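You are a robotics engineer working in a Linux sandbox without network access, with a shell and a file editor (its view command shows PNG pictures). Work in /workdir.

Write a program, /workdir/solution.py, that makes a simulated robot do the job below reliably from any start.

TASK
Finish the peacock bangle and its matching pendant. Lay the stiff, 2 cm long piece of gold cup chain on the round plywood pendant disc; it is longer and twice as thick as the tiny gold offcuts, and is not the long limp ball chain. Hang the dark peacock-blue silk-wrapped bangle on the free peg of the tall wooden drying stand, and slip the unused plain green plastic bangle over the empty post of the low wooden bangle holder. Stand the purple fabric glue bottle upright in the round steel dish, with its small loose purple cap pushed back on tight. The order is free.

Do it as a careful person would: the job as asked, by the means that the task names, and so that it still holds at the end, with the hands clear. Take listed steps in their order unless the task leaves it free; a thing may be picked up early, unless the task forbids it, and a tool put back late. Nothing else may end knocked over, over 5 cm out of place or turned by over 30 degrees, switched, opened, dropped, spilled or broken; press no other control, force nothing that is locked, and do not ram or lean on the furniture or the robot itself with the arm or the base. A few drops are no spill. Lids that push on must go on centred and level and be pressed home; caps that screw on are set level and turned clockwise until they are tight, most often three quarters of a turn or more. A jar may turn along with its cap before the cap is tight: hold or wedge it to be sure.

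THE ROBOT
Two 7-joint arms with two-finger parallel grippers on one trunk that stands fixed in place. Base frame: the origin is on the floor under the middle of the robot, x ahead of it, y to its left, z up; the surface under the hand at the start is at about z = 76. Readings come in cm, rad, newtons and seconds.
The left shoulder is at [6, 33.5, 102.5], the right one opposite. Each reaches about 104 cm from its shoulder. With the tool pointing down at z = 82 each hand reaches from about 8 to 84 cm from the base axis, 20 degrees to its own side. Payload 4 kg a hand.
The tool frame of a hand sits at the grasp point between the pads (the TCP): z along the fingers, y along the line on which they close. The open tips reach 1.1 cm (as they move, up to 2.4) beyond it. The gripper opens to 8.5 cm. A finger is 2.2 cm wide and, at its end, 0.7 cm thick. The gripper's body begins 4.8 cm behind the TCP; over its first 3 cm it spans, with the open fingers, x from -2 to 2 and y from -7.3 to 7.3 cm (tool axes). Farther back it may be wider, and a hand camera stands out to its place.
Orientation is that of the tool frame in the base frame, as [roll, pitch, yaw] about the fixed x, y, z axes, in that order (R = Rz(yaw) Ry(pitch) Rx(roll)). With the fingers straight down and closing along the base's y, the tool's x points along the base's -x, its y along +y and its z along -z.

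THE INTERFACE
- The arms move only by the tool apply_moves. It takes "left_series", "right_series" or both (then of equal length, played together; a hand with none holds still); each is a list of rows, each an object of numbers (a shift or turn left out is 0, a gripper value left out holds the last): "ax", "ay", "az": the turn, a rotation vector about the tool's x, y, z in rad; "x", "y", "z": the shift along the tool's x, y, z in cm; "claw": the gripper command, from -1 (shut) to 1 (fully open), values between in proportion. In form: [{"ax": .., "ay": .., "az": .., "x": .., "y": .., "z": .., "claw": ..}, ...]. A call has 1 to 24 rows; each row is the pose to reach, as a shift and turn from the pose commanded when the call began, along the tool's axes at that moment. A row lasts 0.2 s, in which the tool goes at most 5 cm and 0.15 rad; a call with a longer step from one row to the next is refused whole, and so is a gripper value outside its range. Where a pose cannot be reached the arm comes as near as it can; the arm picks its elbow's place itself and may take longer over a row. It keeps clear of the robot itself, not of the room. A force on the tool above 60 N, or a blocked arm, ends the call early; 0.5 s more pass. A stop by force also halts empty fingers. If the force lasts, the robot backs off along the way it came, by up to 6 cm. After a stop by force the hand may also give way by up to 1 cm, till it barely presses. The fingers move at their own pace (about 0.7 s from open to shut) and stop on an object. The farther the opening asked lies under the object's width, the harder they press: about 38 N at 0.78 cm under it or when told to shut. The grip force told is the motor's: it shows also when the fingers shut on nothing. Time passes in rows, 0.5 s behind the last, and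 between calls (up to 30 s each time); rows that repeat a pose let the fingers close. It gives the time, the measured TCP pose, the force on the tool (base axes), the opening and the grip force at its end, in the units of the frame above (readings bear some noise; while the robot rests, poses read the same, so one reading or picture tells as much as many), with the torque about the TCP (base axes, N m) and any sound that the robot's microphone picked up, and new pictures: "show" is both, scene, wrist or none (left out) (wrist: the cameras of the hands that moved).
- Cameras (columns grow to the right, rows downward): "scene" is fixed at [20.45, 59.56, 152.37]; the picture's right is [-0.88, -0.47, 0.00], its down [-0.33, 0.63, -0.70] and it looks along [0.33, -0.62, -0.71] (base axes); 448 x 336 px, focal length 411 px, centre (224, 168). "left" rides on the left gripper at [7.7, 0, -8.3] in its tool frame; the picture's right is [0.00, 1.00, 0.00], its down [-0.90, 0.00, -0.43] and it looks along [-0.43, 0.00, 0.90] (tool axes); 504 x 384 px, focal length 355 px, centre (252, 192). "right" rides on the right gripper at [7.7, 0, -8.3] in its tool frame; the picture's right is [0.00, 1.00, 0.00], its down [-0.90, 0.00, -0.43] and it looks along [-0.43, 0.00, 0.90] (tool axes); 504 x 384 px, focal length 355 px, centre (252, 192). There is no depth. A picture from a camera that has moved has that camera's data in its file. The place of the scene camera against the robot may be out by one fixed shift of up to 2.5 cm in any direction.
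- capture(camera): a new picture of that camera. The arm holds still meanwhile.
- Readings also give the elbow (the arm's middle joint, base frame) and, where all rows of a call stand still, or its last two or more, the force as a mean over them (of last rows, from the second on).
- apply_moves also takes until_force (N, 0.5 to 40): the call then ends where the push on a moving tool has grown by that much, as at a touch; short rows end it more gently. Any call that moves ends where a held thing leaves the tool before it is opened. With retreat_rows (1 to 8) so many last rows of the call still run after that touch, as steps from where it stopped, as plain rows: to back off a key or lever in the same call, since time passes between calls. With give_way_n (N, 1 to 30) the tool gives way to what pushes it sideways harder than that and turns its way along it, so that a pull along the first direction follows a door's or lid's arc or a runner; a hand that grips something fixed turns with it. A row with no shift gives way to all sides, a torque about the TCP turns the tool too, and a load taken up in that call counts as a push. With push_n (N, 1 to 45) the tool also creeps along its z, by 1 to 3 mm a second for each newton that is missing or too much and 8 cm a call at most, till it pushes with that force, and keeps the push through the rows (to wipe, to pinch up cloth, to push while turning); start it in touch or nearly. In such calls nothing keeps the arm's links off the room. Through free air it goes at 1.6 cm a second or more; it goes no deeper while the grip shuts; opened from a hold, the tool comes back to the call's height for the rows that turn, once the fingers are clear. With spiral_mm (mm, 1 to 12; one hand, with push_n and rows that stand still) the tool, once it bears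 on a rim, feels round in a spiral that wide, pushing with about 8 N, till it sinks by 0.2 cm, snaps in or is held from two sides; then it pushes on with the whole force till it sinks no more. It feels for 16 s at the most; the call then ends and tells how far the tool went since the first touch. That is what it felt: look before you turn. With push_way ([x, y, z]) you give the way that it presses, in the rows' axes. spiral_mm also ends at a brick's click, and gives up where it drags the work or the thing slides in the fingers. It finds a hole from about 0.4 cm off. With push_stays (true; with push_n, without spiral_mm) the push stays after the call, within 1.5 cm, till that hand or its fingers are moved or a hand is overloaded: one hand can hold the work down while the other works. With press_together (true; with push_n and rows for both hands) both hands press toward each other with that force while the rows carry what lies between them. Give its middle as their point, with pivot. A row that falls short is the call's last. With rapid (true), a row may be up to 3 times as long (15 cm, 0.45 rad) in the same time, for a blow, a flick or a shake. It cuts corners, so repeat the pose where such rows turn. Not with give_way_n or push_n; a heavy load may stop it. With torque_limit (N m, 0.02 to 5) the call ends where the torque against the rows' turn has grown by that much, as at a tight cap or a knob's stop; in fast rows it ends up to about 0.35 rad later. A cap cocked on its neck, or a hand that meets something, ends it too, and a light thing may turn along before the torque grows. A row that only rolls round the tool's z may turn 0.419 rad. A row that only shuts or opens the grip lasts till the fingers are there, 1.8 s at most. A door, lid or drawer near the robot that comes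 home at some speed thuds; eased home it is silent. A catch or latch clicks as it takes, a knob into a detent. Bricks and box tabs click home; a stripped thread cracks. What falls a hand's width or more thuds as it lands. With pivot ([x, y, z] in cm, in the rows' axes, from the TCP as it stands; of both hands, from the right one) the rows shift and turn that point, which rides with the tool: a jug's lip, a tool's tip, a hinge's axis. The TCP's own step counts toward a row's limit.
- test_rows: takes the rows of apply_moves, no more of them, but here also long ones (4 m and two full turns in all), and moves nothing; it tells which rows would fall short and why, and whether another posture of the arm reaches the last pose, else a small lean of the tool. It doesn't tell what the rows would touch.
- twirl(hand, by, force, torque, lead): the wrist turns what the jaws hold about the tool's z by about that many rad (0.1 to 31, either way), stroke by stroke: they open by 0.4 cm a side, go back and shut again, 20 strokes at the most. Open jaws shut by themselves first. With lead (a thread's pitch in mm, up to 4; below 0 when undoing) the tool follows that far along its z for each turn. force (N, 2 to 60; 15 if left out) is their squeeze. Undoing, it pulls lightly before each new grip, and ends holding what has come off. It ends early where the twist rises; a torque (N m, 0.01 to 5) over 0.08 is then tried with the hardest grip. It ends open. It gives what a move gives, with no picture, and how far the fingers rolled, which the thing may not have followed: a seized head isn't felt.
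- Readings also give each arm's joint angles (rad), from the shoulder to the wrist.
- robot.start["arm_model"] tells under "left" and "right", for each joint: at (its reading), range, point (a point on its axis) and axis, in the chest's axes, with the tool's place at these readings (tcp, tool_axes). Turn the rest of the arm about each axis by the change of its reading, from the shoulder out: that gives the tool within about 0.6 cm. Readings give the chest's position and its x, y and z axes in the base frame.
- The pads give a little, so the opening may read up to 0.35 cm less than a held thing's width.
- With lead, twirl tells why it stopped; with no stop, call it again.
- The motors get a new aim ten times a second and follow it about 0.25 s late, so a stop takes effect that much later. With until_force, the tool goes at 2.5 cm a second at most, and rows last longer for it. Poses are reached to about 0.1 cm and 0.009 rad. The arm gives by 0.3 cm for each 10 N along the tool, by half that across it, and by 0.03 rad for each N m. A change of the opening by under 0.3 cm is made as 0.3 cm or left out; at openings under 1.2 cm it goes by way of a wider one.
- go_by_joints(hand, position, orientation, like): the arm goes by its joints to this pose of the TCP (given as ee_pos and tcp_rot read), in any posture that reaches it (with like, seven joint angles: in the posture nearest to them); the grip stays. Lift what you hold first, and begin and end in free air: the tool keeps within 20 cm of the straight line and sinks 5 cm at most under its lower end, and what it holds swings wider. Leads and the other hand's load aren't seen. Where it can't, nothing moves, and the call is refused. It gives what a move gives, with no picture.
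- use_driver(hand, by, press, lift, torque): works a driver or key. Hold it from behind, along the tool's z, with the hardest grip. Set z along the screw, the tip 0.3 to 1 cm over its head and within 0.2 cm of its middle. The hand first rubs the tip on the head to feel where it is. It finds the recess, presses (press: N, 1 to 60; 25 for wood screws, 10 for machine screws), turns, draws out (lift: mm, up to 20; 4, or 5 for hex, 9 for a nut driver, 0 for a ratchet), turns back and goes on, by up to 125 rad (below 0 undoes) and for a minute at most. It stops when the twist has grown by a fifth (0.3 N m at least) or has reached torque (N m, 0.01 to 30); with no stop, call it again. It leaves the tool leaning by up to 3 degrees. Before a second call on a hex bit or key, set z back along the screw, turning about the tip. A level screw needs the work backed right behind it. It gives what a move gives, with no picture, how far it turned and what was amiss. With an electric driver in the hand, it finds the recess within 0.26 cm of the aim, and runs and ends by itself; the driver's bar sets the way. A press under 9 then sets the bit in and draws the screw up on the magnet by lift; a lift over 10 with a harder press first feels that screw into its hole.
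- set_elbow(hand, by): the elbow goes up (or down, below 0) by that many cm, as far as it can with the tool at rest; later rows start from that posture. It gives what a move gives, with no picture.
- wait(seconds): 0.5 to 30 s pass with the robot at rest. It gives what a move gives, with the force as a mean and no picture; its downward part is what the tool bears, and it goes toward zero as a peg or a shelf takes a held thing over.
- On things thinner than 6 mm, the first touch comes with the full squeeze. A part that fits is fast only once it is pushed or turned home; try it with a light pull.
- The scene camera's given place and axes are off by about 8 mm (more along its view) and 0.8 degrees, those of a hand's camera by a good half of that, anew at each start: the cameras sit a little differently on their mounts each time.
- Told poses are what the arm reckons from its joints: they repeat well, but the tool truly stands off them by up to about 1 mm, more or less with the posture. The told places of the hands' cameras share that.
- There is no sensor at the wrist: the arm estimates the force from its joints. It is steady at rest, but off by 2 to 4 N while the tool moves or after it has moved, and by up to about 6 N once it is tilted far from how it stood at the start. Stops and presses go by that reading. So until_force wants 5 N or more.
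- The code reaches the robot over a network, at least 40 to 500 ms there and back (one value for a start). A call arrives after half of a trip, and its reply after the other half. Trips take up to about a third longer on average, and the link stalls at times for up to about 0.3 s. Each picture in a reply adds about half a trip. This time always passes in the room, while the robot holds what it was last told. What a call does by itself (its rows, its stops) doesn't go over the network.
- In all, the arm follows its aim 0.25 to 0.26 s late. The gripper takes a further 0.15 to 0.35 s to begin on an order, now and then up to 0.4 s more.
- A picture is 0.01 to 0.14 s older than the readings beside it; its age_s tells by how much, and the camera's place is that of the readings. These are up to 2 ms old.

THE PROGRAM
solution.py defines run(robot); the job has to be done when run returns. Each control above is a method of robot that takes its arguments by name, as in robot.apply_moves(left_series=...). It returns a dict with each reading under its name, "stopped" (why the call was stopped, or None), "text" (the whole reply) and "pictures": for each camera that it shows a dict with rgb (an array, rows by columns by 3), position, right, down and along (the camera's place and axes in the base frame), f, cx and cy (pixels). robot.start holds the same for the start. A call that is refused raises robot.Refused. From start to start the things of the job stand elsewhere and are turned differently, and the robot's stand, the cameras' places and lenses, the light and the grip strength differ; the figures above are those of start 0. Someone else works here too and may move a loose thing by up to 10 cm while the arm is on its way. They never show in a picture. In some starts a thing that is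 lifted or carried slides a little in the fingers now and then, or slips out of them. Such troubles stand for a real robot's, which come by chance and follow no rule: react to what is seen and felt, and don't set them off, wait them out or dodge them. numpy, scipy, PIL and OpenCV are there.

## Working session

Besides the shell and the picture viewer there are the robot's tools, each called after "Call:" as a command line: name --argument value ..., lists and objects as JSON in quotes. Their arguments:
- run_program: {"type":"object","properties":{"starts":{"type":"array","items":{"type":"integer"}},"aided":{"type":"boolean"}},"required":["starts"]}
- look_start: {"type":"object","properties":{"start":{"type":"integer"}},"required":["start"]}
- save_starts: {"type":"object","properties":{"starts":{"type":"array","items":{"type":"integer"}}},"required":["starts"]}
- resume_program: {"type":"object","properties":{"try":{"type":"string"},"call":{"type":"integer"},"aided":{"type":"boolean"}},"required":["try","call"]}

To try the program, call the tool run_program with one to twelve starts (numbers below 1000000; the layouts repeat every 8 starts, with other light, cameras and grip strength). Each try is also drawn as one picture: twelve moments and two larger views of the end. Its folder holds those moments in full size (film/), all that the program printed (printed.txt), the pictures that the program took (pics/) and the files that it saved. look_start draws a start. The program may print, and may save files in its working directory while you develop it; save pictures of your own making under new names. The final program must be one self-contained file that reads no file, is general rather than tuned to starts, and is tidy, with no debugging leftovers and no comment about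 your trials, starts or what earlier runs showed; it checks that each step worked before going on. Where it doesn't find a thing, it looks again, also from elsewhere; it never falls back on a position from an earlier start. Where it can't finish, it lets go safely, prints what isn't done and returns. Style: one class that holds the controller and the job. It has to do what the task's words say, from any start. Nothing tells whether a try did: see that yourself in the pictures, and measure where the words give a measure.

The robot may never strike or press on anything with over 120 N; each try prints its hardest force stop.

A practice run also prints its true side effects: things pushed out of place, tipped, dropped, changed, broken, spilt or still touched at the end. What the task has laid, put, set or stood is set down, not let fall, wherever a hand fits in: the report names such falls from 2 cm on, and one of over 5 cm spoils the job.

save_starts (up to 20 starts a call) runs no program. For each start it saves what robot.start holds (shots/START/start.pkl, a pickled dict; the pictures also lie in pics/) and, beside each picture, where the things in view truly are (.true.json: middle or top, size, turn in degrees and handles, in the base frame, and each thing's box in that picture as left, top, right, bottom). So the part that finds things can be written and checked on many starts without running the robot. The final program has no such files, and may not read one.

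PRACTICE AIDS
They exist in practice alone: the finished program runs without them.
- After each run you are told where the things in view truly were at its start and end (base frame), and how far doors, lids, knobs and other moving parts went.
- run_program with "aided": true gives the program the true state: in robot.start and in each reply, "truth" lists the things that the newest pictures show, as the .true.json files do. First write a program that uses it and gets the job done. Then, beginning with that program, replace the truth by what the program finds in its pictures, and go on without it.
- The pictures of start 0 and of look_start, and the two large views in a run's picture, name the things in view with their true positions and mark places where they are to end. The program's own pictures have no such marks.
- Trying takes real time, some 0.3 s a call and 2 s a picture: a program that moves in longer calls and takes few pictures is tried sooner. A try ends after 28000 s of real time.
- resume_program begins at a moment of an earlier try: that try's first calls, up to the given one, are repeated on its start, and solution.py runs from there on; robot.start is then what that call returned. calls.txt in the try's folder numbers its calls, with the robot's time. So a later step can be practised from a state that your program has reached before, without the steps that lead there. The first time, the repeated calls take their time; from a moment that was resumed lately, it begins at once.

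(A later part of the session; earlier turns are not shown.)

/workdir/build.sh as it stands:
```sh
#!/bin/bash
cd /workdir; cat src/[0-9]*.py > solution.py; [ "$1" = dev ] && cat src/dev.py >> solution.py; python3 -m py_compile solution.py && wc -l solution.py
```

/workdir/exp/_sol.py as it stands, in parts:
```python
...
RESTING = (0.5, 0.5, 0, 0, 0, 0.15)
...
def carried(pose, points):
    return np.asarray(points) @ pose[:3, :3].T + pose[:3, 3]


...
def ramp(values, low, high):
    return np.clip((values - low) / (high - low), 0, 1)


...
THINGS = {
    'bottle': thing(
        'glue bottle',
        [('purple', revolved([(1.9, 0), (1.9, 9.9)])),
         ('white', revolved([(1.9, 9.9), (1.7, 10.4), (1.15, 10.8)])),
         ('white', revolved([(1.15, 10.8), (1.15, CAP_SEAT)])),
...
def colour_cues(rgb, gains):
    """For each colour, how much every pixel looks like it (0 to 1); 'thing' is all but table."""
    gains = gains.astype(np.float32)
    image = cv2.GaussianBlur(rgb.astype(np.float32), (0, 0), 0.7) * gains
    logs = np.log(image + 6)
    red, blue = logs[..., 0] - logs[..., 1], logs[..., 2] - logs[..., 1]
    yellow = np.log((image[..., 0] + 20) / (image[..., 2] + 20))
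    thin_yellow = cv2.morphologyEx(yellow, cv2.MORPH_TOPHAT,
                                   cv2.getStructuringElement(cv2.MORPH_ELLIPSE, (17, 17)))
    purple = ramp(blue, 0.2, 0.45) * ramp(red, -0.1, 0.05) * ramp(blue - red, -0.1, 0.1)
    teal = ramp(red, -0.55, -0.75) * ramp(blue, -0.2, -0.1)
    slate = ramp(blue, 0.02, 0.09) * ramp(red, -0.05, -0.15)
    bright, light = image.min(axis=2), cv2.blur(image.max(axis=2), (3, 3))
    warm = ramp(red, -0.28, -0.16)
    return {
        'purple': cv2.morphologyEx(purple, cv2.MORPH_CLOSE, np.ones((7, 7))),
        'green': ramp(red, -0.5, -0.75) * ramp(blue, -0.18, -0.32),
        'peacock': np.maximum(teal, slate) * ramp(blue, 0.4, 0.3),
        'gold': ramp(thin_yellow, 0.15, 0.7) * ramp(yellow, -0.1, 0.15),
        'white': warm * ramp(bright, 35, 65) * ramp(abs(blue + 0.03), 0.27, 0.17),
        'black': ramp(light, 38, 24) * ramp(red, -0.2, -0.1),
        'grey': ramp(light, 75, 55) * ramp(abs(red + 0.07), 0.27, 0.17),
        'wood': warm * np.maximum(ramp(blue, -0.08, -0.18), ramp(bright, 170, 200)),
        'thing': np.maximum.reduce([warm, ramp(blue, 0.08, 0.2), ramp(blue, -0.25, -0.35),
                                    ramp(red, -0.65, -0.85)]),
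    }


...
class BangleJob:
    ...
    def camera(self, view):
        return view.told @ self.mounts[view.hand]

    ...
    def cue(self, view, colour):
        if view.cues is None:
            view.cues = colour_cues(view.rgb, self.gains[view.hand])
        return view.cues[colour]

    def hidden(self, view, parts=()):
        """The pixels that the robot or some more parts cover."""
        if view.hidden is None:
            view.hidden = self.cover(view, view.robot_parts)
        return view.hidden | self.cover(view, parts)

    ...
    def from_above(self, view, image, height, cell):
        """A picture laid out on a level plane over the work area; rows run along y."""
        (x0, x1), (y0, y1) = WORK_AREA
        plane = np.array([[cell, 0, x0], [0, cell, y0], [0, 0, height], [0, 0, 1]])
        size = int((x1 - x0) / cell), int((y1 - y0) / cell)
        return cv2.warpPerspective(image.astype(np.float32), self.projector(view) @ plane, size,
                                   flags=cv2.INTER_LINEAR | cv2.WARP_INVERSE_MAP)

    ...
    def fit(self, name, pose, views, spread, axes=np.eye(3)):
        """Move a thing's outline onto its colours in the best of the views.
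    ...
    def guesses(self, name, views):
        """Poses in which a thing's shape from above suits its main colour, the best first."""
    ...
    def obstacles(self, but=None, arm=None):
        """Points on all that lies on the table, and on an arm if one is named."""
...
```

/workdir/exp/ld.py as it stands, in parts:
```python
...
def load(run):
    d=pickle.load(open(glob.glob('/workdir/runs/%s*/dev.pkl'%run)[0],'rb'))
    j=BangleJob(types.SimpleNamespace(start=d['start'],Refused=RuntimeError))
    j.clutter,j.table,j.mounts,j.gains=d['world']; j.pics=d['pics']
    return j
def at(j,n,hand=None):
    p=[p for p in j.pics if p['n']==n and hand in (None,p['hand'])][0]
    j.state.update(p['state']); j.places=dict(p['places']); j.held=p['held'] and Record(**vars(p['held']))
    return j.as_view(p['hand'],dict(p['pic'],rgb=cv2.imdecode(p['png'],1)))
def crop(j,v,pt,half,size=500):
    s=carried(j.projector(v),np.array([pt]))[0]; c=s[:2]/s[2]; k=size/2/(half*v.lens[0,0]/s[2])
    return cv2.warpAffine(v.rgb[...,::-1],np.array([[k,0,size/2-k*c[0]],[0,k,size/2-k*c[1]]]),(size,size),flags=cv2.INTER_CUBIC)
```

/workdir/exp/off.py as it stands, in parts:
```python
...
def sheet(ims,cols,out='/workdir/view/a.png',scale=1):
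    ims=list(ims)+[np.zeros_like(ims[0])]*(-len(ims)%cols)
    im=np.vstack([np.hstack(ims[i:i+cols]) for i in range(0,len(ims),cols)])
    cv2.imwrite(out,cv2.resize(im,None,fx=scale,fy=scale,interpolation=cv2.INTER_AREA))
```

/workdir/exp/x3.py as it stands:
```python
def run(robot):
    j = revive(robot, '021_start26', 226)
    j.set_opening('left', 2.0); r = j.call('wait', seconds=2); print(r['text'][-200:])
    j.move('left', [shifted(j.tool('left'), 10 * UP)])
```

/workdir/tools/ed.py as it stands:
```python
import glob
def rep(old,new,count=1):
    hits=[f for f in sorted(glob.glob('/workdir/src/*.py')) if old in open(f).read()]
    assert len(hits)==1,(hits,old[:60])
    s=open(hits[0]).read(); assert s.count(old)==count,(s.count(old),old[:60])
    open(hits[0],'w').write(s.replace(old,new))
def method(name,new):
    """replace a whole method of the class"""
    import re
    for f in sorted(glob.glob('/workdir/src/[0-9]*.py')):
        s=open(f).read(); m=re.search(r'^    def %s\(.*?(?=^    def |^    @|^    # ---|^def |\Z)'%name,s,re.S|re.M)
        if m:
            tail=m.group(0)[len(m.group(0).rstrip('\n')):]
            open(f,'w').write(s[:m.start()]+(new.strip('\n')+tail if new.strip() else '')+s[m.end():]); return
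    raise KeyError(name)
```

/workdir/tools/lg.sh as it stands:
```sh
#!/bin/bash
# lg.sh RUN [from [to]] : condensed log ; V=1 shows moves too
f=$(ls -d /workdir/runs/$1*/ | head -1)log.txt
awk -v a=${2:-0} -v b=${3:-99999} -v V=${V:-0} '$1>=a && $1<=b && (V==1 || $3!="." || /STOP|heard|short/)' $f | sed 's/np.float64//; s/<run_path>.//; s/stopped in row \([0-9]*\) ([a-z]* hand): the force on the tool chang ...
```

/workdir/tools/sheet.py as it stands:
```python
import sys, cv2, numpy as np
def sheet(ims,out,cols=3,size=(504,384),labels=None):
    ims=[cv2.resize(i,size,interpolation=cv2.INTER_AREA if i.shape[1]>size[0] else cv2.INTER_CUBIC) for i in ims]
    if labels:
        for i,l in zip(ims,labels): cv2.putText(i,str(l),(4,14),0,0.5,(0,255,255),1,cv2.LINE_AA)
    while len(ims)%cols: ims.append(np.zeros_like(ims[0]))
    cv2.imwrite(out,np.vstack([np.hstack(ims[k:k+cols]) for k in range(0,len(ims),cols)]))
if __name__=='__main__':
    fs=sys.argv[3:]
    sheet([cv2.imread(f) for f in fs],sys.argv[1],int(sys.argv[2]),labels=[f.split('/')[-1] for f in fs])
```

```bash
cd /workdir; ls runs/021_start27 runs/029_start31 | head -40; cat runs/021_start27/printed.txt | head -10; ls runs/021_start27/film; grep -rl "dropped" runs/0*/*.txt | head
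```

```text
runs/021_start27:
calls.txt
dev.pkl
film
film.png
fits
log.txt
pics
printed.txt
solution.py

runs/029_start31:
calls.txt
film
film.png
fits
log.txt
pics
printed.txt
solution.py
glue cap: the right hand was stopped: stopped in row 13 (right hand): the held thing left the tool; the commanded pose is now the measured one
glue cap: no hand can get at it
glue cap: no hand can get at it
glue cap: no hand can get at it
glue cap: no hand can get at it
glue cap: no hand can get at it
glue cap: no hand can get at it
peacock bangle: the fingers did not close on it
peacock bangle: the left hand was stopped: stopped in row 13 (left hand): the held thing left the tool; the commanded pose is now the measured one
peacock bangle: the fingers did not close on it
00_0s.png
01_59s.png
02_111s.png
03_186s.png
04_306s.png
05_424s.png
06_655s.png
07_852s.png
08_1053s.png
09_1299s.png
10_1519s.png
11_1858s.png
```

View /workdir/start0/pics/000_scene.png

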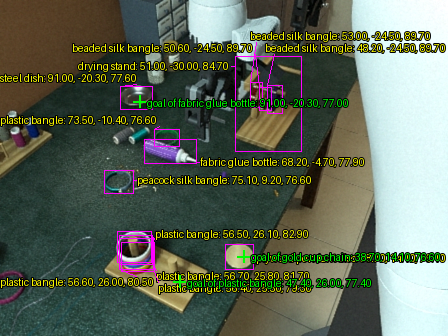

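```bash
cd /workdir; cat exp/off.py; sed -n 1,40p exp/ld.py | tail -20; ./build.sh dev; cat > exp/m1.py <<'E'
from ld import *
import sys
ims=[]
for run in sys.argv[1:]:
    j=load(run)
    ps=[p for p in j.pics]
    sv=[at(j,p['n'],p['hand']) for p in ps[:18]]
    at(j,ps[18]['n'])
    cell=0.15
    tot=0;cnt=0
    for v in sv[2:]:
        ok=~j.hidden(v)
        w=j.from_above(v,np.dstack([v.rgb*ok[...,None],ok]),76.3,cell); tot=tot+w[...,:3]; cnt=cnt+w[...,3:]
    im=(np.clip(tot/np.maximum(cnt,.5)*1.6,0,255)).astype(np.uint8)[...,::-1].copy()
    H=np.zeros(im.shape[:2],np.float32)
    for x,y,z in sorted(j.obstacles().tolist(),key=lambda p:p[2]):
        cv2.circle(H,(int((x-20)/cell),int((y+62)/cell)),2,z-76,-1)
    hm=cv2.applyColorMap(np.clip(H*20,0,255).astype(np.uint8),cv2.COLORMAP_JET); hm[H==0]=0
    for a in (im,hm):
        for x in range(20,117,10): cv2.line(a,(int((x-20)/cell),0),(int((x-20)/cell),8),(255,255,255),1)
    ims.append(np.hstack([np.rot90(im[::-1][:, :],1)[:, :],np.rot90(hm[::-1],1)]))
cv2.imwrite('../view/a.png',np.vstack(ims))
E
cd exp; python3 m1.py 021_start27
```

```text
"""offline harness: build a BangleJob from a logged run"""
import sys,pickle,time,glob,numpy as np,cv2,types
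np.set_printoptions(precision=2,suppress=True,linewidth=170)
import os
src=''.join(open(f).read() for f in sorted(glob.glob('/workdir/src/[0-9]*.py')))
open('/workdir/exp/_sol.py','w').write(src)
sys.path.insert(0,'/workdir/exp')
from _sol import *
import _sol as S
def job_from(path):
    L=pickle.load(open(path,'rb')); j=BangleJob(types.SimpleNamespace(start=L['start']))
    V=[j.as_view(h,L['start']['pictures'][h]) for h in HANDS]
    return j,V+more(j,path)
def more(j,path):
    V=[]
    for d in pickle.load(open(path,'rb'))['log']:
        if d['cam']=='scene' or d['tag']: continue
        j.state.update({k:v for k,v in d.items() if k not in('pic','cam','tag')}); V.append(j.as_view(d['cam'],d['pic'])); V[-1].state=dict(j.state)
    return V
def overlay(j,v,parts,im=None,col=(0,255,255)):
    im=v.rgb[...,::-1].copy() if im is None else im
    m=j.cover(v,parts).astype(np.uint8); cs,_=cv2.findContours(m,cv2.RETR_LIST,cv2.CHAIN_APPROX_NONE); cv2.drawContours(im,cs,-1,col,1); return im
def sheet(ims,cols,out='/workdir/view/a.png',scale=1):
    ims=list(ims)+[np.zeros_like(ims[0])]*(-len(ims)%cols)
    im=np.vstack([np.hstack(ims[i:i+cols]) for i in range(0,len(ims),cols)])
    cv2.imwrite(out,cv2.resize(im,None,fx=scale,fy=scale,interpolation=cv2.INTER_AREA))
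from off import *
def load(run):
    d=pickle.load(open(glob.glob('/workdir/runs/%s*/dev.pkl'%run)[0],'rb'))
    j=BangleJob(types.SimpleNamespace(start=d['start'],Refused=RuntimeError))
    j.clutter,j.table,j.mounts,j.gains=d['world']; j.pics=d['pics']
    return j
def at(j,n,hand=None):
    p=[p for p in j.pics if p['n']==n and hand in (None,p['hand'])][0]
    j.state.update(p['state']); j.places=dict(p['places']); j.held=p['held'] and Record(**vars(p['held']))
    return j.as_view(p['hand'],dict(p['pic'],rgb=cv2.imdecode(p['png'],1)))
def crop(j,v,pt,half,size=500):
    s=carried(j.projector(v),np.array([pt]))[0]; c=s[:2]/s[2]; k=size/2/(half*v.lens[0,0]/s[2])
    return cv2.warpAffine(v.rgb[...,::-1],np.array([[k,0,size/2-k*c[0]],[0,k,size/2-k*c[1]]]),(size,size),flags=cv2.INTER_CUBIC)
1534 solution.py
```

View /workdir/view/a.png

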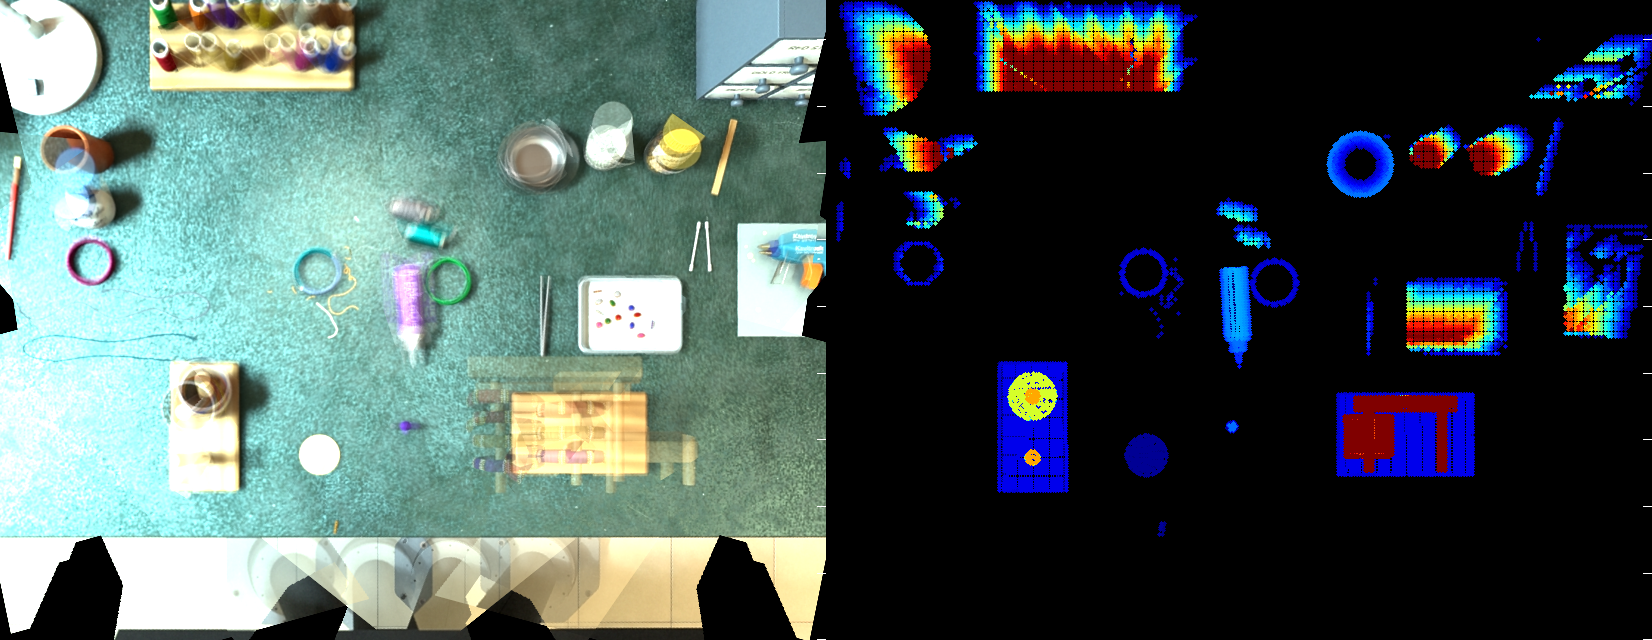

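```bash
cd /workdir; V=1 W=125 tools/lg.sh 021_start24 68 250 | grep -v "FIT" | sed 's/ q \[[^]]*\]//; s/{.until_force.: \([0-9]*\)}/u\1/; s/ F \[[^]]*\]//' | cut -c1-80 | awk '{printf "%s\n",$0}' | grep -v " [lr] 1 \| [lr] 3 " | head -150
```

```text
 68 116 . r 15 [42.04 -56.05 111.97] hd-29 t20 w8.51 g0.1 e145 
 68 116 CAL table 76.05
 68 116 PLAN bottle ('right', (1.8))
 68 116 == pick bottle
 71 133 . r 22 [62.89 -4.92 111.92] hd4 t33 w6.05 g0.1 e141 
 72 136 . r 10 [63.04 -5.03 86.71] hd3 t33 w6.05 g0.1 e135 
 74 139 . r 4 [65.23 -4.84 83.39] hd5 t33 w6.05 g0.1 e132 
 75 142 . r 13 u10 [67.97 -4.7 79.12] hd4 t33 w6.00 g0.1 e129 
 78 147 == lift 
 79 148 . r 5 [67.78 -4.8 83.16] hd3 t33 w3.84 g33.9 e131 
 79 148 == put bottle
 81 154 . r 21 [82.08 -14.45 91.73] hd-22 t47f w3.84 g34.0 e128 
 82 158 . r 12 [89.79 -19.76 91.62] hd-30 t56f w3.84 g33.8 e121 
 86 166 . l 21 [71.41 19.71 112.] hd-68 t51 w8.51 g0.0 e135 
 87 169 . l 11 [83.19 3.33 111.61] hd-75 t75 w8.51 g0.1 e121 
 88 171 . l 6 [84.58 3.3 99.41] hd-75 t75 w8.51 g0.0 e115 
 91 175 . r 4 [89.78 -19.39 88.74] hd-30 t57f w3.84 g33.8 e119 
 91 175 == bring_in bottle
 92 177 . r 9 u8 [89.71 -19.37 85.28] hd-30 t57f w3.84 g33.9 e118 
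 93 180 . r 13 u5 [89.7 -19.4 84.29] hd-30 t57f w3.84 g33.7 e117 ST
 95 180 == release 
 97 185 . r 7 [83.2 -15.7 89.24] hd-30 t57f w6.08 g0.0 e124 
100 187 PLAN cap ('right', (0.5))
100 187 == pick cap
102 195 . l 21 [59.52 34.25 112.] hd-53 t30 w8.51 g0.1 e141 
103 199 . l 14 [42.16 55.98 112.18] hd31 t20 w8.51 g0.0 e145 
106 206 . r 21 [54.7 -7.16 89.22] hd-9 t54 w2.96 g0.0 e136 
107 209 . r 10 [43.2 -4.03 89.24] hd-0 t55 w2.96 g0.1 e137 
108 211 . r 4 [43.22 -3.98 84.44] hd-0 t55 w2.96 g0.1 e134 
110 213 . r 4 [46.48 -3.97 82.1] hd-0 t55 w2.96 g0.1 e131 
111 217 . r 12 u10 [50.54 -4.02 79.27] hd-0 t55 w2.96 g0.0 e128 
114 220 == lift 
115 222 . r 5 [50.51 -4.06 83.26] hd-0 t55 w1.12 g33.9 e132 
115 222 == put cap
117 228 . r 22 [89.64 -20.39 98.91] hd15 t55 w1.12 g33.7 e131 
121 237 . l 21 [69.18 23.77 112.35] hd-68 t56 w8.51 g0.1 e136 
122 240 . l 13 [83.92 5.81 112.24] hd-75 t90 w8.51 g0.0 e118 
123 243 . l 7 [83.9 5.89 98.21] hd-75 t90 w8.51 g0.0 e111 
126 246 . r 4 [89.42 -20.48 95.77] hd15 t55 w1.12 g33.4 e130 
129 249 . r 4 [89.53 -20.51 95.88] hd15 t55 w1.12 g34.0 e129 
129 249 == bring_in cap
130 251 . r 8 u8 [89.48 -20.49 93.03] hd15 t55 w1.12 g34.5 e128 
131 254 . r 12 u5 [89.55 -20.55 92.17] hd15 t56 w1.12 g33.8 e127 S
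133 254 == press_cap 
144 272 == release 
146 276 . r 7 [82.44 -22.4 97.11] hd15 t55 w3.01 g0.1 e133 
149 278 PLAN green ('right', (1.0))
149 278 == pick green
151 290 . l 21 [60.91 33.41 112.09] hd-59 t40 w8.51 g0.0 e140 
152 294 . l 16 [41.96 55.9 112.02] hd30 t20 w8.51 g0.0 e145 
155 302 . r 13 [68.48 -9.11 97.16] hd-15 t35 w8.35 g0.1 e134 
156 304 . r 6 [68.51 -9.17 85.79] hd-15 t35 w8.35 g0.1 e130 
158 306 . r 4 [70.66 -9.61 82.55] hd-15 t36 w8.35 g0.0 e127 
159 310 . r 13 u10 [73.47 -10.44 78.4] hd-15 t35 w8.35 g0.2 e124 
162 314 . r 6 [73.39 -10.45 78.52] hd-15 t35 w6.80 g31.6 e124 
162 314 == lift 
162 314 == shed_threads 
163 318 . r 14 [71.47 -9.9 82.16] hd-15 t84 w6.80 g32.4 e116 
165 325 . r 13 [73.38 -10.42 80.47] hd-15 t35 w6.80 g32.2 e125 
166 327 . r 5 [73.38 -10.42 84.52] hd-15 t35 w6.80 g32.6 e127 
167 327 == put green
169 333 . r 21 [51.26 20.02 96.07] hd53 t41 w6.80 g32.1 e132 
170 335 . r 5 [47.14 25.52 95.86] hd60 t47 w6.80 g32.7 e132 
171 338 set_elbow r 0 [47.11 25.53 95.85] hd60 t47 w6.80 g32.2 e136 
172 339 . r 4 [47.24 25.42 89.89] hd60 t47 w6.80 g32.5 e134 
174 342 . r 4 [46.83 25.39 89.78] hd60 t47 w6.80 g32.9 e134 
174 342 == bring_in green
175 347 . r 20 u8 [46.83 25.44 80.8] hd60 t47 w6.80 g32.2 e128 
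176 349 . r 7 u5 [46.93 25.39 79.92] hd60 t47 w6.80 g31.8 e128 
177 349 == release 
179 354 . r 7 [43.61 19.73 86.03] hd60 t47 w8.29 g0.1 e134 
181 355 PLAN peacock ('right', (2.3))
181 355 == pick peacock
184 365 . r 21 [63.65 12.63 86.02] hd-2 t38f w8.29 g0.0 e126 
185 367 . r 7 [68.5 10.91 85.95] hd-15 t43f w8.29 g0.1 e122 
188 371 . r 4 [71.1 10.39 82.37] hd-15 t43f w8.29 g0.1 e119 
189 374 . r 12 u10 [74.38 9.44 78.72] hd-15 t43f w8.29 g0.1 e115 
192 379 . r 6 [74.37 9.52 78.82] hd-15 t43f w5.28 g12.9 e115 
192 379 == lift 
193 381 . r 5 [74.4 9.44 82.68] hd-15 t43f w5.15 g9.6 e117 
193 381 == put peacock
195 386 . r 21 [55.96 -14.56 102.03] hd-9 t34 w5.15 g9.8 e143 
196 390 . r 15 [40.02 -35.6 101.89] hd0 t27 w5.15 g10.4 e144 
198 393 . r 6 [40.23 -35.54 92.94] hd-0 t27 w5.15 g9.9 e145 
200 396 . r 4 [40.23 -35.34 93.05] hd-2 t28 w5.15 g9.4 e145 
200 396 == bring_in peacock
201 400 . r 17 u8 [47.65 -35.45 92.93] hd-3 t27 w5.15 g10.1 e144 
202 403 . r 10 u5 [47.86 -35.46 91.63] hd-2 t27 w5.15 g9.3 e144 
203 403 == release 
205 407 . r 7 [43.67 -35.26 99.47] hd-3 t27 w8.48 g0.1 e144 
207 409 PLAN chain ('left', (0.2))
207 409 == pick chain
209 415 . r 13 [41.96 -56.11 112.05] hd-29 t20 w8.48 g0.0 e145 
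212 423 . l 21 [38.9 -3.4 112.06] hd47 t1 w1.60 g0.0 e140 
214 427 . l 9 [38.62 -6.29 87.87] hd43 t0 w1.60 g0.1 e136 
216 430 . l 4 [38.67 -6.29 83.89] hd43 t0 w1.60 g0.2 e135 
217 433 . l 13 u10 [38.66 -6.36 78.94] hd42 t0 w1.60 g0.1 e132 
220 437 . l 8 u5 [38.63 -6.28 78.43] hd42 t0 w1.60 g0.0 e132 STOP r
221 439 == lift 
222 441 . l 5 [38.57 -6.31 82.43] hd42 t0 w0.35 g29.4 e134 
222 441 == put chain
224 444 . l 10 [38.74 14.09 85.63] hd-92 t0 w0.35 g29.2 e141 
226 447 . l 4 [38.75 14.06 85.77] hd60 t0 w0.35 g29.6 e140 
226 447 == bring_in chain
227 451 . l 15 u8 [38.69 14.07 79.74] hd-100 t0 w0.35 g29.3 e138 
228 453 . l 13 u5 [38.73 14.11 78.72] hd-91 t0 w0.35 g30.0 e137 ST
229 453 == release 
231 458 . l 7 [38.8 14.1 87.71] hd168 t0 w1.60 g0.0 e141 
233 460 == inspect peacock
233 460 == look_round 
235 466 . l 21 [41.68 53.28 112.07] hd30 t19 w1.60 g0.1 e144 
239 473 . r 14 [44.99 -26.13 112.03] hd-60 t40 w8.48 g0.0 e144 
240 475 . r 4 [44.94 -26.07 106.7] hd-60 t40 w8.48 g0.0 e143 
241 475 == inspect bottle
241 475 == look_round 
244 481 . r 15 [77.22 -12.43 106.75] hd-30 t60 w8.48 g0.0 e132 
245 483 . r 6 [77.19 -12.3 96.27] hd-30 t60 w8.48 g0.1 e129 
248 489 . r 21 [47.47 -49.05 112.19] hd-30 t26 w8.48 g0.1 e145 
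249 491 . r 5 [42.04 -55.92 112.04] hd-31 t20 w8.48 g0.0 e144 
249 491 END cpu 32
```

```bash
cd /workdir; grep -h "chain" runs/021_start28/log.txt | sed 's/  */ /g; s/\[ /[/g' | cut -c1-140 | head -22; echo; grep -h "chain" runs/021_start29/log.txt | sed 's/  */ /g; s/\[ /[/g' | cut -c1-140 | head -14; echo;  grep -h "chain" runs/021_start27/log.txt | sed 's/  */ /g; s/\[ /[/g' | cut -c1-140 | head -30; ls shots | head -40; cat tools/fs.py
```

```text
 68 111 FIT chain [66.42 5.6 76.19] ax [0.64 0.77 0. ] d [0. 0. 0.] 0deg m0.83 v1.00 c0.02
210 418 FIT chain [66.42 5.6 76.19] ax [0.63 0.77 0. ] d [0. -0. 0.] 0deg m0.84 v1.00 c0.00
234 465 FIT chain [66.42 5.63 76.19] ax [0.64 0.77 0. ] d [0. 0.03 0. ] 0deg m0.83 v1.00 c0.01
259 518 FIT chain [66.42 5.62 76.19] ax [0.63 0.77 0. ] d [0.01 0.02 0. ] 0deg m0.85 v1.00 c0.00
283 567 FIT chain [66.41 5.58 76.19] ax [0.63 0.78 0. ] d [-0.01 -0.02 0. ] 0deg m0.86 v1.00 c0.00
309 623 FIT chain [66.42 5.6 76.19] ax [0.65 0.76 0. ] d [0. -0. 0.] 0deg m0.85 v1.00 c0.00
335 679 FIT chain [66.42 5.63 76.19] ax [0.62 0.78 0. ] d [-0. 0.03 0. ] 0deg m0.84 v1.00 c0.00
349 712 PLAN chain ('left', np.float64(0.3))
349 712 == pick chain
355 725 FIT chain [66.45 5.64 76.19] ax [0.62 0.78 0. ] d [0.03 0.04 0. ] 0deg m0.93 v1.00 c0.00
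358 730 FIT chain [66.43 5.59 76.19] ax [0.64 0.77 0. ] d [-0.02 -0.05 0. ] 0deg m0.83 v1.00 c0.07
362 738 == put chain
366 745 == bring_in chain
373 758 FIT chain [42.29 8.54 76.49] ax [-0.88 0.47 0. ] d [0.07 -0.25 0. ] 0deg m0.64 v1.00 c0.00
393 796 FIT chain [42.12 8.63 76.49] ax [-0.87 0.49 0. ] d [-0.17 0.08 0. ] 0deg m0.23 v0.99 c0.00
393 796 FIT chain [55.25 25.62 77.59] ax [1. 0.06 0. ] d [0. 0. 0.] 0deg m0.49 v1.00 c0.07
420 857 FIT chain [55.11 25.65 77.59] ax [1. 0.08 0. ] d [-0.15 0.03 0. ] 0deg m0.54 v1.00 c0.11
445 910 FIT chain [55.15 25.61 77.59] ax [0.99 0.11 0. ] d [-0.1 -0.02 0. ] 0deg m0.68 v1.00 c0.12
470 960 FIT chain [55.14 25.59 77.59] ax [1. 0.07 0. ] d [-0.11 -0.03 0. ] 0deg m0.71 v1.00 c0.13
503 1036 FIT chain [55.09 25.62 77.59] ax [1. 0.03 0. ] d [-0.16 0. 0. ] 0deg m0.64 v1.00 c0.10
535 1108 FIT chain [55.13 25.63 77.59] ax [1. 0.06 0. ] d [-0.12 0.01 0. ] 0deg m0.71 v1.00 c0.13
560 1162 FIT chain [55.13 25.63 77.59] ax [1. 0.07 0. ] d [-0.13 0.01 0. ] 0deg m0.69 v1.00 c0.12

 68 91 FIT chain [76.44 29.58 76.21] ax [0.99 0.16 0. ] d [0. 0. 0.] 0deg m0.70 v1.00 c0.00
209 341 FIT chain [76.42 29.6 76.21] ax [0.99 0.12 0. ] d [-0.01 0.02 0. ] 0deg m0.73 v1.00 c0.00
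233 377 FIT chain [76.46 29.61 76.21] ax [0.99 0.15 0. ] d [0.03 0.02 0. ] 0deg m0.74 v1.00 c0.00
258 420 FIT chain [76.42 29.61 76.21] ax [0.99 0.14 0. ] d [-0.02 0.02 0. ] 0deg m0.73 v1.00 c0.00
284 466 FIT chain [76.43 29.6 76.21] ax [0.99 0.13 0. ] d [-0.01 0.02 0. ] 0deg m0.74 v1.00 c0.00
310 510 FIT chain [76.42 29.61 76.21] ax [0.99 0.13 0. ] d [-0.01 0.03 0. ] 0deg m0.74 v1.00 c0.00
336 554 PLAN chain ('left', np.float64(0.5))
336 554 == pick chain
342 568 FIT chain [76.37 29.62 76.21] ax [0.99 0.13 0. ] d [-0.06 0.04 0. ] 0deg m0.91 v1.00 c0.00
345 573 FIT chain [76.21 30.55 76.21] ax [0.99 0.13 0. ] d [-0.16 0.92 0. ] 0deg m0.00 v0.00 c0.01
345 573 SETBACK cup chain it is not where it was
358 594 FIT chain [70.35 32.82 76.21] ax [0.99 0.11 0. ] d [0. 0. 0.] 0deg m0.77 v1.00 c0.00
358 594 PLAN chain ('left', np.float64(0.2))
358 594 == pick chain

 69 91 FIT chain [36.82 11.47 76.17] ax [-0.98 0.19 0. ] d [0. 0. 0.] 0deg m0.81 v1.00 c0.04
131 209 FIT chain [36.82 11.47 76.17] ax [-0.98 0.19 0. ] d [0. 0. 0.] 0deg m0.00 v0.00 c0.00
147 236 FIT chain [36.82 11.47 76.17] ax [-0.98 0.19 0. ] d [0. 0. 0.] 0deg m0.00 v0.00 c0.00
159 254 FIT chain [36.82 11.47 76.17] ax [-0.98 0.19 0. ] d [0. 0. 0.] 0deg m0.00 v0.00 c0.00
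171 272 FIT chain [36.82 11.47 76.17] ax [-0.98 0.19 0. ] d [0. 0. 0.] 0deg m0.00 v0.00 c0.00
183 290 FIT chain [36.82 11.47 76.17] ax [-0.98 0.19 0. ] d [0. 0. 0.] 0deg m0.00 v0.00 c0.00
195 308 FIT chain [36.82 11.47 76.17] ax [-0.98 0.19 0. ] d [0. 0. 0.] 0deg m0.00 v0.00 c0.00
254 424 FIT chain [36.82 11.47 76.17] ax [-0.98 0.19 0. ] d [0. 0. 0.] 0deg m0.00 v0.00 c0.00
279 463 FIT chain [36.65 11.45 76.17] ax [-0.99 0.15 0. ] d [-0.17 -0.02 0. ] 0deg m0.96 v0.63 c0.00
305 504 FIT chain [36.82 11.47 76.17] ax [-0.98 0.19 0. ] d [0. 0. 0.] 0deg m0.00 v0.00 c0.00
338 564 FIT chain [36.82 11.47 76.17] ax [-0.98 0.19 0. ] d [0. 0. 0.] 0deg m0.00 v0.00 c0.00
370 627 FIT chain [36.82 11.47 76.17] ax [-0.98 0.19 0. ] d [0. 0. 0.] 0deg m0.00 v0.00 c0.00
396 672 PLAN chain ('left', np.float64(0.2))
396 672 == pick chain
402 684 FIT chain [36.81 11.45 76.17] ax [-0.98 0.18 0. ] d [-0. -0.02 0. ] 0deg m0.92 v1.00 c0.06
405 689 FIT chain [36.78 11.5 76.17] ax [-0.98 0.17 0. ] d [-0.03 0.05 0. ] 0deg m0.84 v1.00 c0.21
409 695 == put chain
413 699 == bring_in chain
416 704 SETBACK cup chain it is not in the fingers
429 726 SEARCH chain not found
494 804 SEARCH chain not found
494 804 SETBACK cup chain the cup chain is not to be found
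508 831 SEARCH chain not found
576 918 SEARCH chain not found
576 918 SETBACK cup chain the cup chain is not to be found
591 948 SEARCH chain not found
657 1027 SEARCH chain not found
657 1027 SETBACK cup chain the cup chain is not to be found
671 1052 SEARCH chain not found
737 1134 FIT chain [88.45 59.36 76.17] ax [1. -0.09 0. ] d [0. 0. 0.] 0deg m0.51 v0.83 c0.16
0
1
10
11
12
13
14
15
16
17
18
19
2
3
4
5
6
7
8
9
import sys,glob,subprocess
run=glob.glob('/workdir/runs/%s*'%sys.argv[1])[0]
fs=[sorted(glob.glob(run+'/fits/%s*'%a))[0] for a in sys.argv[2:]]
subprocess.run(['python3','/workdir/tools/sheet.py','/workdir/view/a.png','3']+fs)
```

```bash
cd /workdir/exp; cat > c1.py <<'E'
from ld import *
ims=[]
for run,lo,hi in (('021_start26',229,245),('021_start27',416,430),('021_start28',370,394)):
    j=load(run); ps=[p for p in j.pics if lo<=p['n']<=hi][:4]
    row=[];row2=[]
    for p in ps:
        v=at(j,p['n'],p['hand']); c=j.places['disc'][:3,3]+[0,0,.3]
        a=crop(j,v,c,4.5,260); cv2.putText(a,'%d d%.0f'%(p['n'],np.linalg.norm(j.camera(v)[:3,3]-c)),(3,14),0,.5,(0,0,255)); row.append(a)
    ims+=row+[np.zeros_like(row[0])]*(4-len(row))
sheet(ims,4)
E
python3 c1.py
```

```text
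(no output)
```

View /workdir/view/a.png

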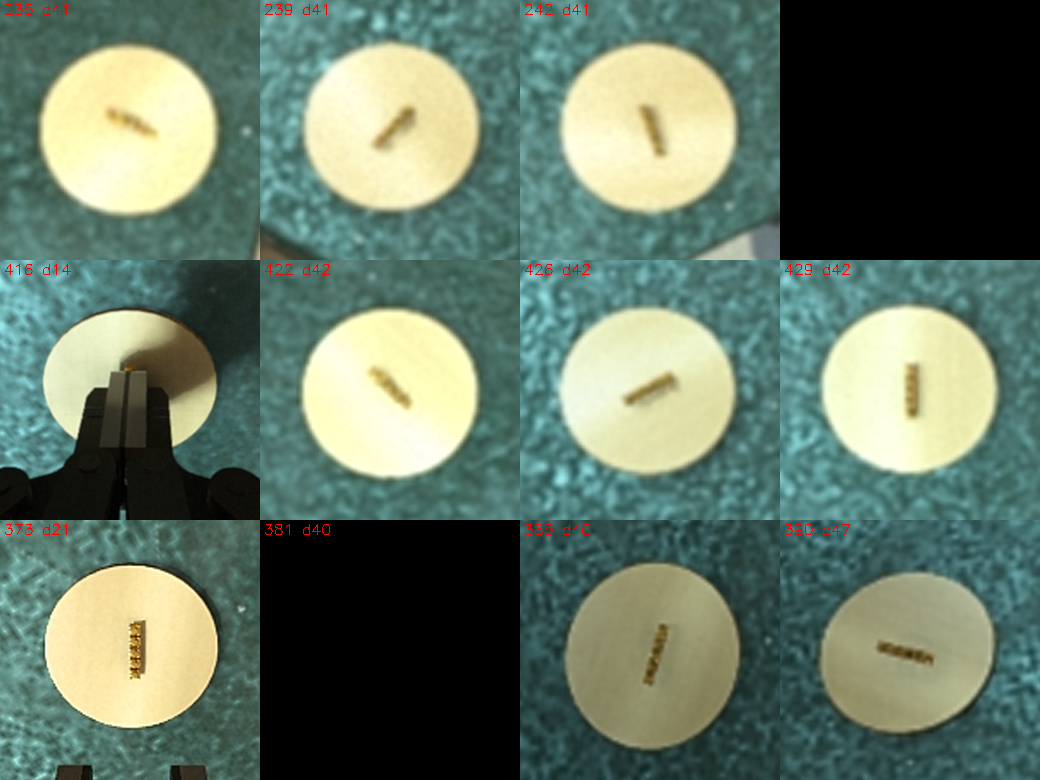

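```bash
cd /workdir/exp; cat > c2.py <<'E'
from ld import *
ims=[]
for run,n,pt in (('021_start26',235,None),('021_start27',422,None),('021_start28',385,None),('021_start28',385,(55.2,25.6,77.6)),('021_start28',390,(55.2,25.6,77.6)),('021_start28',381,(55.2,25.6,77.6))):
    j=load(run); v=at(j,n); c=j.places['disc'][:3,3]+[0,0,.3] if pt is None else np.array(pt)
    image=cv2.GaussianBlur(v.rgb.astype(np.float32),(0,0),.7)*j.gains[v.hand].astype(np.float32)
    yellow=np.log((image[...,0]+20)/(image[...,2]+20))
    thin=cv2.morphologyEx(yellow,cv2.MORPH_TOPHAT,cv2.getStructuringElement(cv2.MORPH_ELLIPSE,(17,17)))
    lb=np.log(image[...,2]+20)
    dark=cv2.morphologyEx(lb,cv2.MORPH_BLACKHAT,cv2.getStructuringElement(cv2.MORPH_ELLIPSE,(17,17)))
    row=[crop(j,v,c,4.5,200)]
    for a in (yellow*.5+.5,thin,dark,j.cue(v,'gold')):
        w=Record(**vars(v)); w.rgb=np.dstack([np.clip(a*255,0,255).astype(np.uint8)]*3); row.append(cv2.applyColorMap(crop(j,w,c,4.5,200)[...,0],cv2.COLORMAP_JET))
    ims+=row
sheet(ims,5)
E
python3 c2.py
```

```text
(no output)
```

View /workdir/view/a.png

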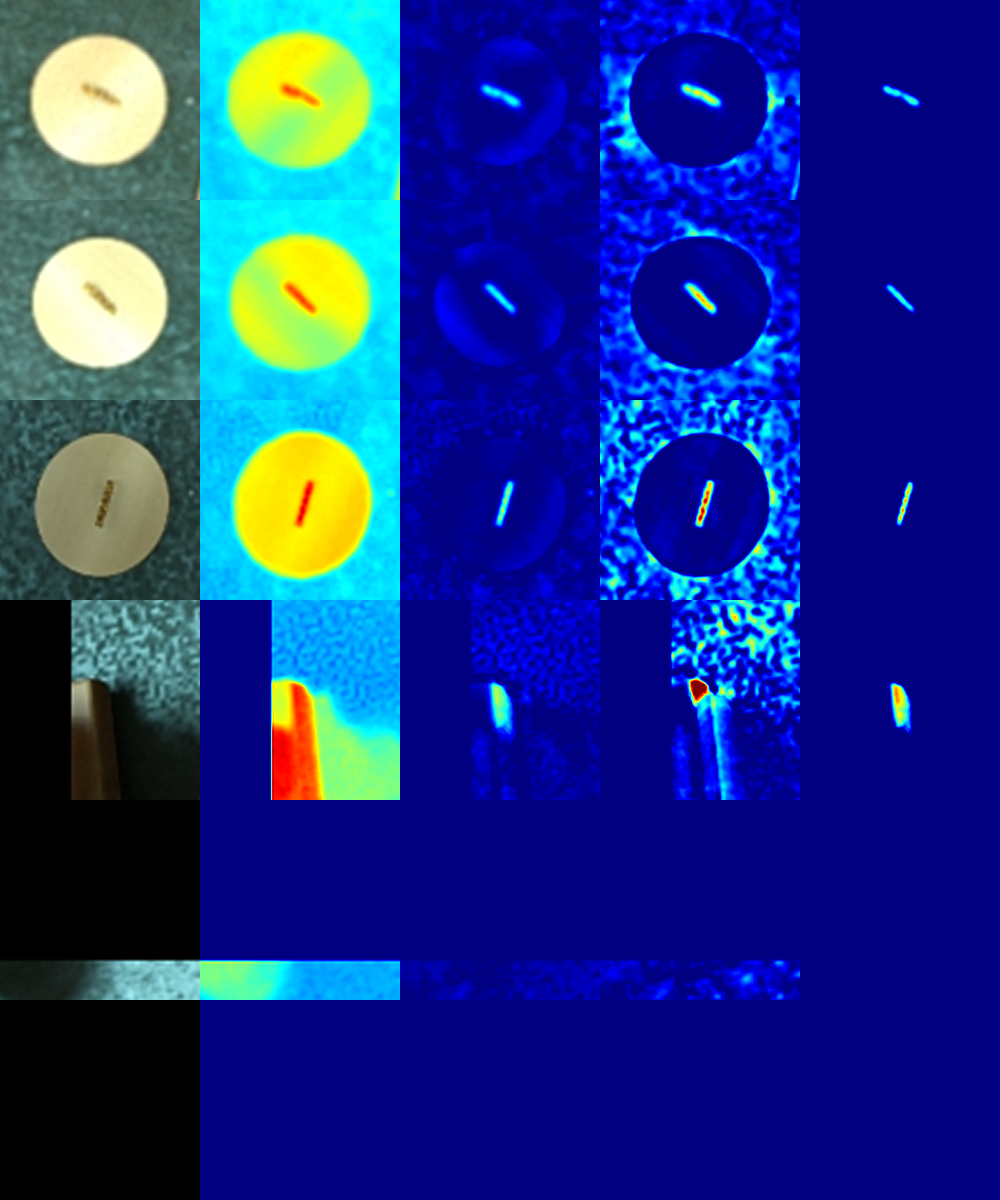

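```bash
cd /workdir; python3 - <<'E'
import sys; sys.path.insert(0,'tools')
from ed import *
rep('''    thin_yellow = cv2.morphologyEx(yellow, cv2.MORPH_TOPHAT,
                                   cv2.getStructuringElement(cv2.MORPH_ELLIPSE, (17, 17)))
''','''    spot = cv2.getStructuringElement(cv2.MORPH_ELLIPSE, (17, 17))
    thin_yellow = cv2.morphologyEx(yellow, cv2.MORPH_TOPHAT, spot)
    thin_dark = cv2.morphologyEx(np.log(image[..., 2] + 20), cv2.MORPH_BLACKHAT, spot)
    gold_on_table = ramp(thin_yellow, 0.15, 0.7) * ramp(yellow, -0.1, 0.15)
    gold_on_wood = (ramp(thin_yellow, 0.08, 0.25) * ramp(thin_dark, 0.15, 0.4)
                    * ramp(yellow - thin_yellow, 0, 0.1))
''')
rep("""'gold': ramp(thin_yellow, 0.15, 0.7) * ramp(yellow, -0.1, 0.15),""","""'gold': np.maximum(gold_on_table, gold_on_wood),""")
E
cd exp; cat > c3.py <<'E'
from ld import *
import sys
from multiprocessing import Pool
def one(a):
    run,lo,hi,name=a
    j=load(run); ps=[p for p in j.pics if lo<=p['n']<=hi]
    vs=[at(j,p['n'],p['hand']) for p in ps]
    if len(j.places)<5: at(j,j.pics[18]['n'])
    j.places.pop(name,None); j.held=None
    vs=[v for v in vs if v.told[2,2]<-.55]
    fs=[j.fit(name,p,vs,RESTING) for p in j.guesses(name,vs)]
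    out=[]
    for f in sorted(fs,key=lambda f:-(f.match*min(1,2*f.visible)-.5*f.cluttered)):
        m=carried(f.pose,THINGS[name].middle)
        if all(np.linalg.norm(m-o[0])>1.5 for o in out): out.append((m,f.match*min(1,2*f.visible)-.5*f.cluttered))
    return '%s %d-%d disc %s: '%(run,lo,hi,j.places['disc'][:2,3].round(0))+'  '.join('%s %.2f'%(m.round(1),r) for m,r in out[:3])
A=[('021_start%d'%s,0,69,'chain') for s in range(24,32)]+[('021_start26',229,242,'chain'),('021_start26',243,306,'chain'),('021_start27',417,429,'chain'),('021_start27',430,494,'chain'),('021_start27',510,576,'chain'),('021_start28',375,393,'chain')]
with Pool(4) as P: print('\n'.join(P.map(one,A)))
E
nproc; time python3 c3.py
```

```text
2
021_start24 0-69 disc [39. 14.]: [38.6 -6.3 76.2] 0.86  [ 78.  -57.4  77.6] 0.35  [79.3 55.3 76.2] 0.28
021_start25 0-69 disc [45. 21.]: [68.8 22.1 76.2] 0.77  [75.1 14.5 76.2] 0.40  [ 78.  -47.3  77.6] 0.24
021_start26 0-69 disc [45. 12.]: [47.8 -2.9 76.1] 0.74  [49.1 25.9 77.5] 0.45  [84.1 60.5 76.1] 0.33
021_start27 0-69 disc [48. 14.]: [36.8 11.5 76.2] 0.78  [74.9  9.5 76.2] 0.45  [ 78.  -52.1  77.6] 0.28
021_start28 0-69 disc [42.  9.]: [66.4  5.6 76.2] 0.81  [75.2 60.2 76.2] 0.43  [74.6 59.1 77.6] 0.30
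021_start29 0-69 disc [50. 22.]: [76.4 29.6 76.2] 0.70  [49.6 30.8 77.6] 0.45  [80.1 14.4 76.2] 0.39
021_start30 0-69 disc [54.  7.]: [48.1 -6.2 76.2] 0.73  [80.   4.4 76.2] 0.40  [84.5 55.4 76.2] 0.33
021_start31 0-69 disc [33.  7.]: [40.8 18.7 76.2] 0.77  [70.   9.5 76.2] 0.45  [ 73.  -52.   77.6] 0.23
021_start26 229-242 disc [45. 12.]: [45.2 12.3 76.1] 0.57  [56.9 25.6 77.5] 0.49  [57.7 26.2 76.1] 0.00
021_start26 243-306 disc [45. 12.]: [45.2 12.4 76.1] 0.52  [84.  60.4 76.1] 0.34  [ 83.1 -52.2  77.5] 0.32
021_start27 417-429 disc [48. 14.]: [47.7 13.7 76.2] 0.57  [59.8 25.7 77.6] 0.44  [44.8 25.7 77.6] 0.43
021_start27 430-494 disc [48. 14.]: [47.6 13.8 76.2] 0.52  [87.1 48.3 76.2] 0.34  [ 78.1 -52.3  77.6] 0.32
021_start27 510-576 disc [48. 14.]: [47.6 13.8 76.2] 0.56  [ 78.  -52.1  77.6] 0.21  [107.9  38.8  76.2] 0.17
021_start28 375-393 disc [42.  9.]: [42.2  8.7 76.2] 0.64  [55.3 25.6 77.6] 0.60  [ 63.9 -34.6  76.2] 0.25
real	0m19.285s
user	0m35.135s
sys	0m2.100s
```

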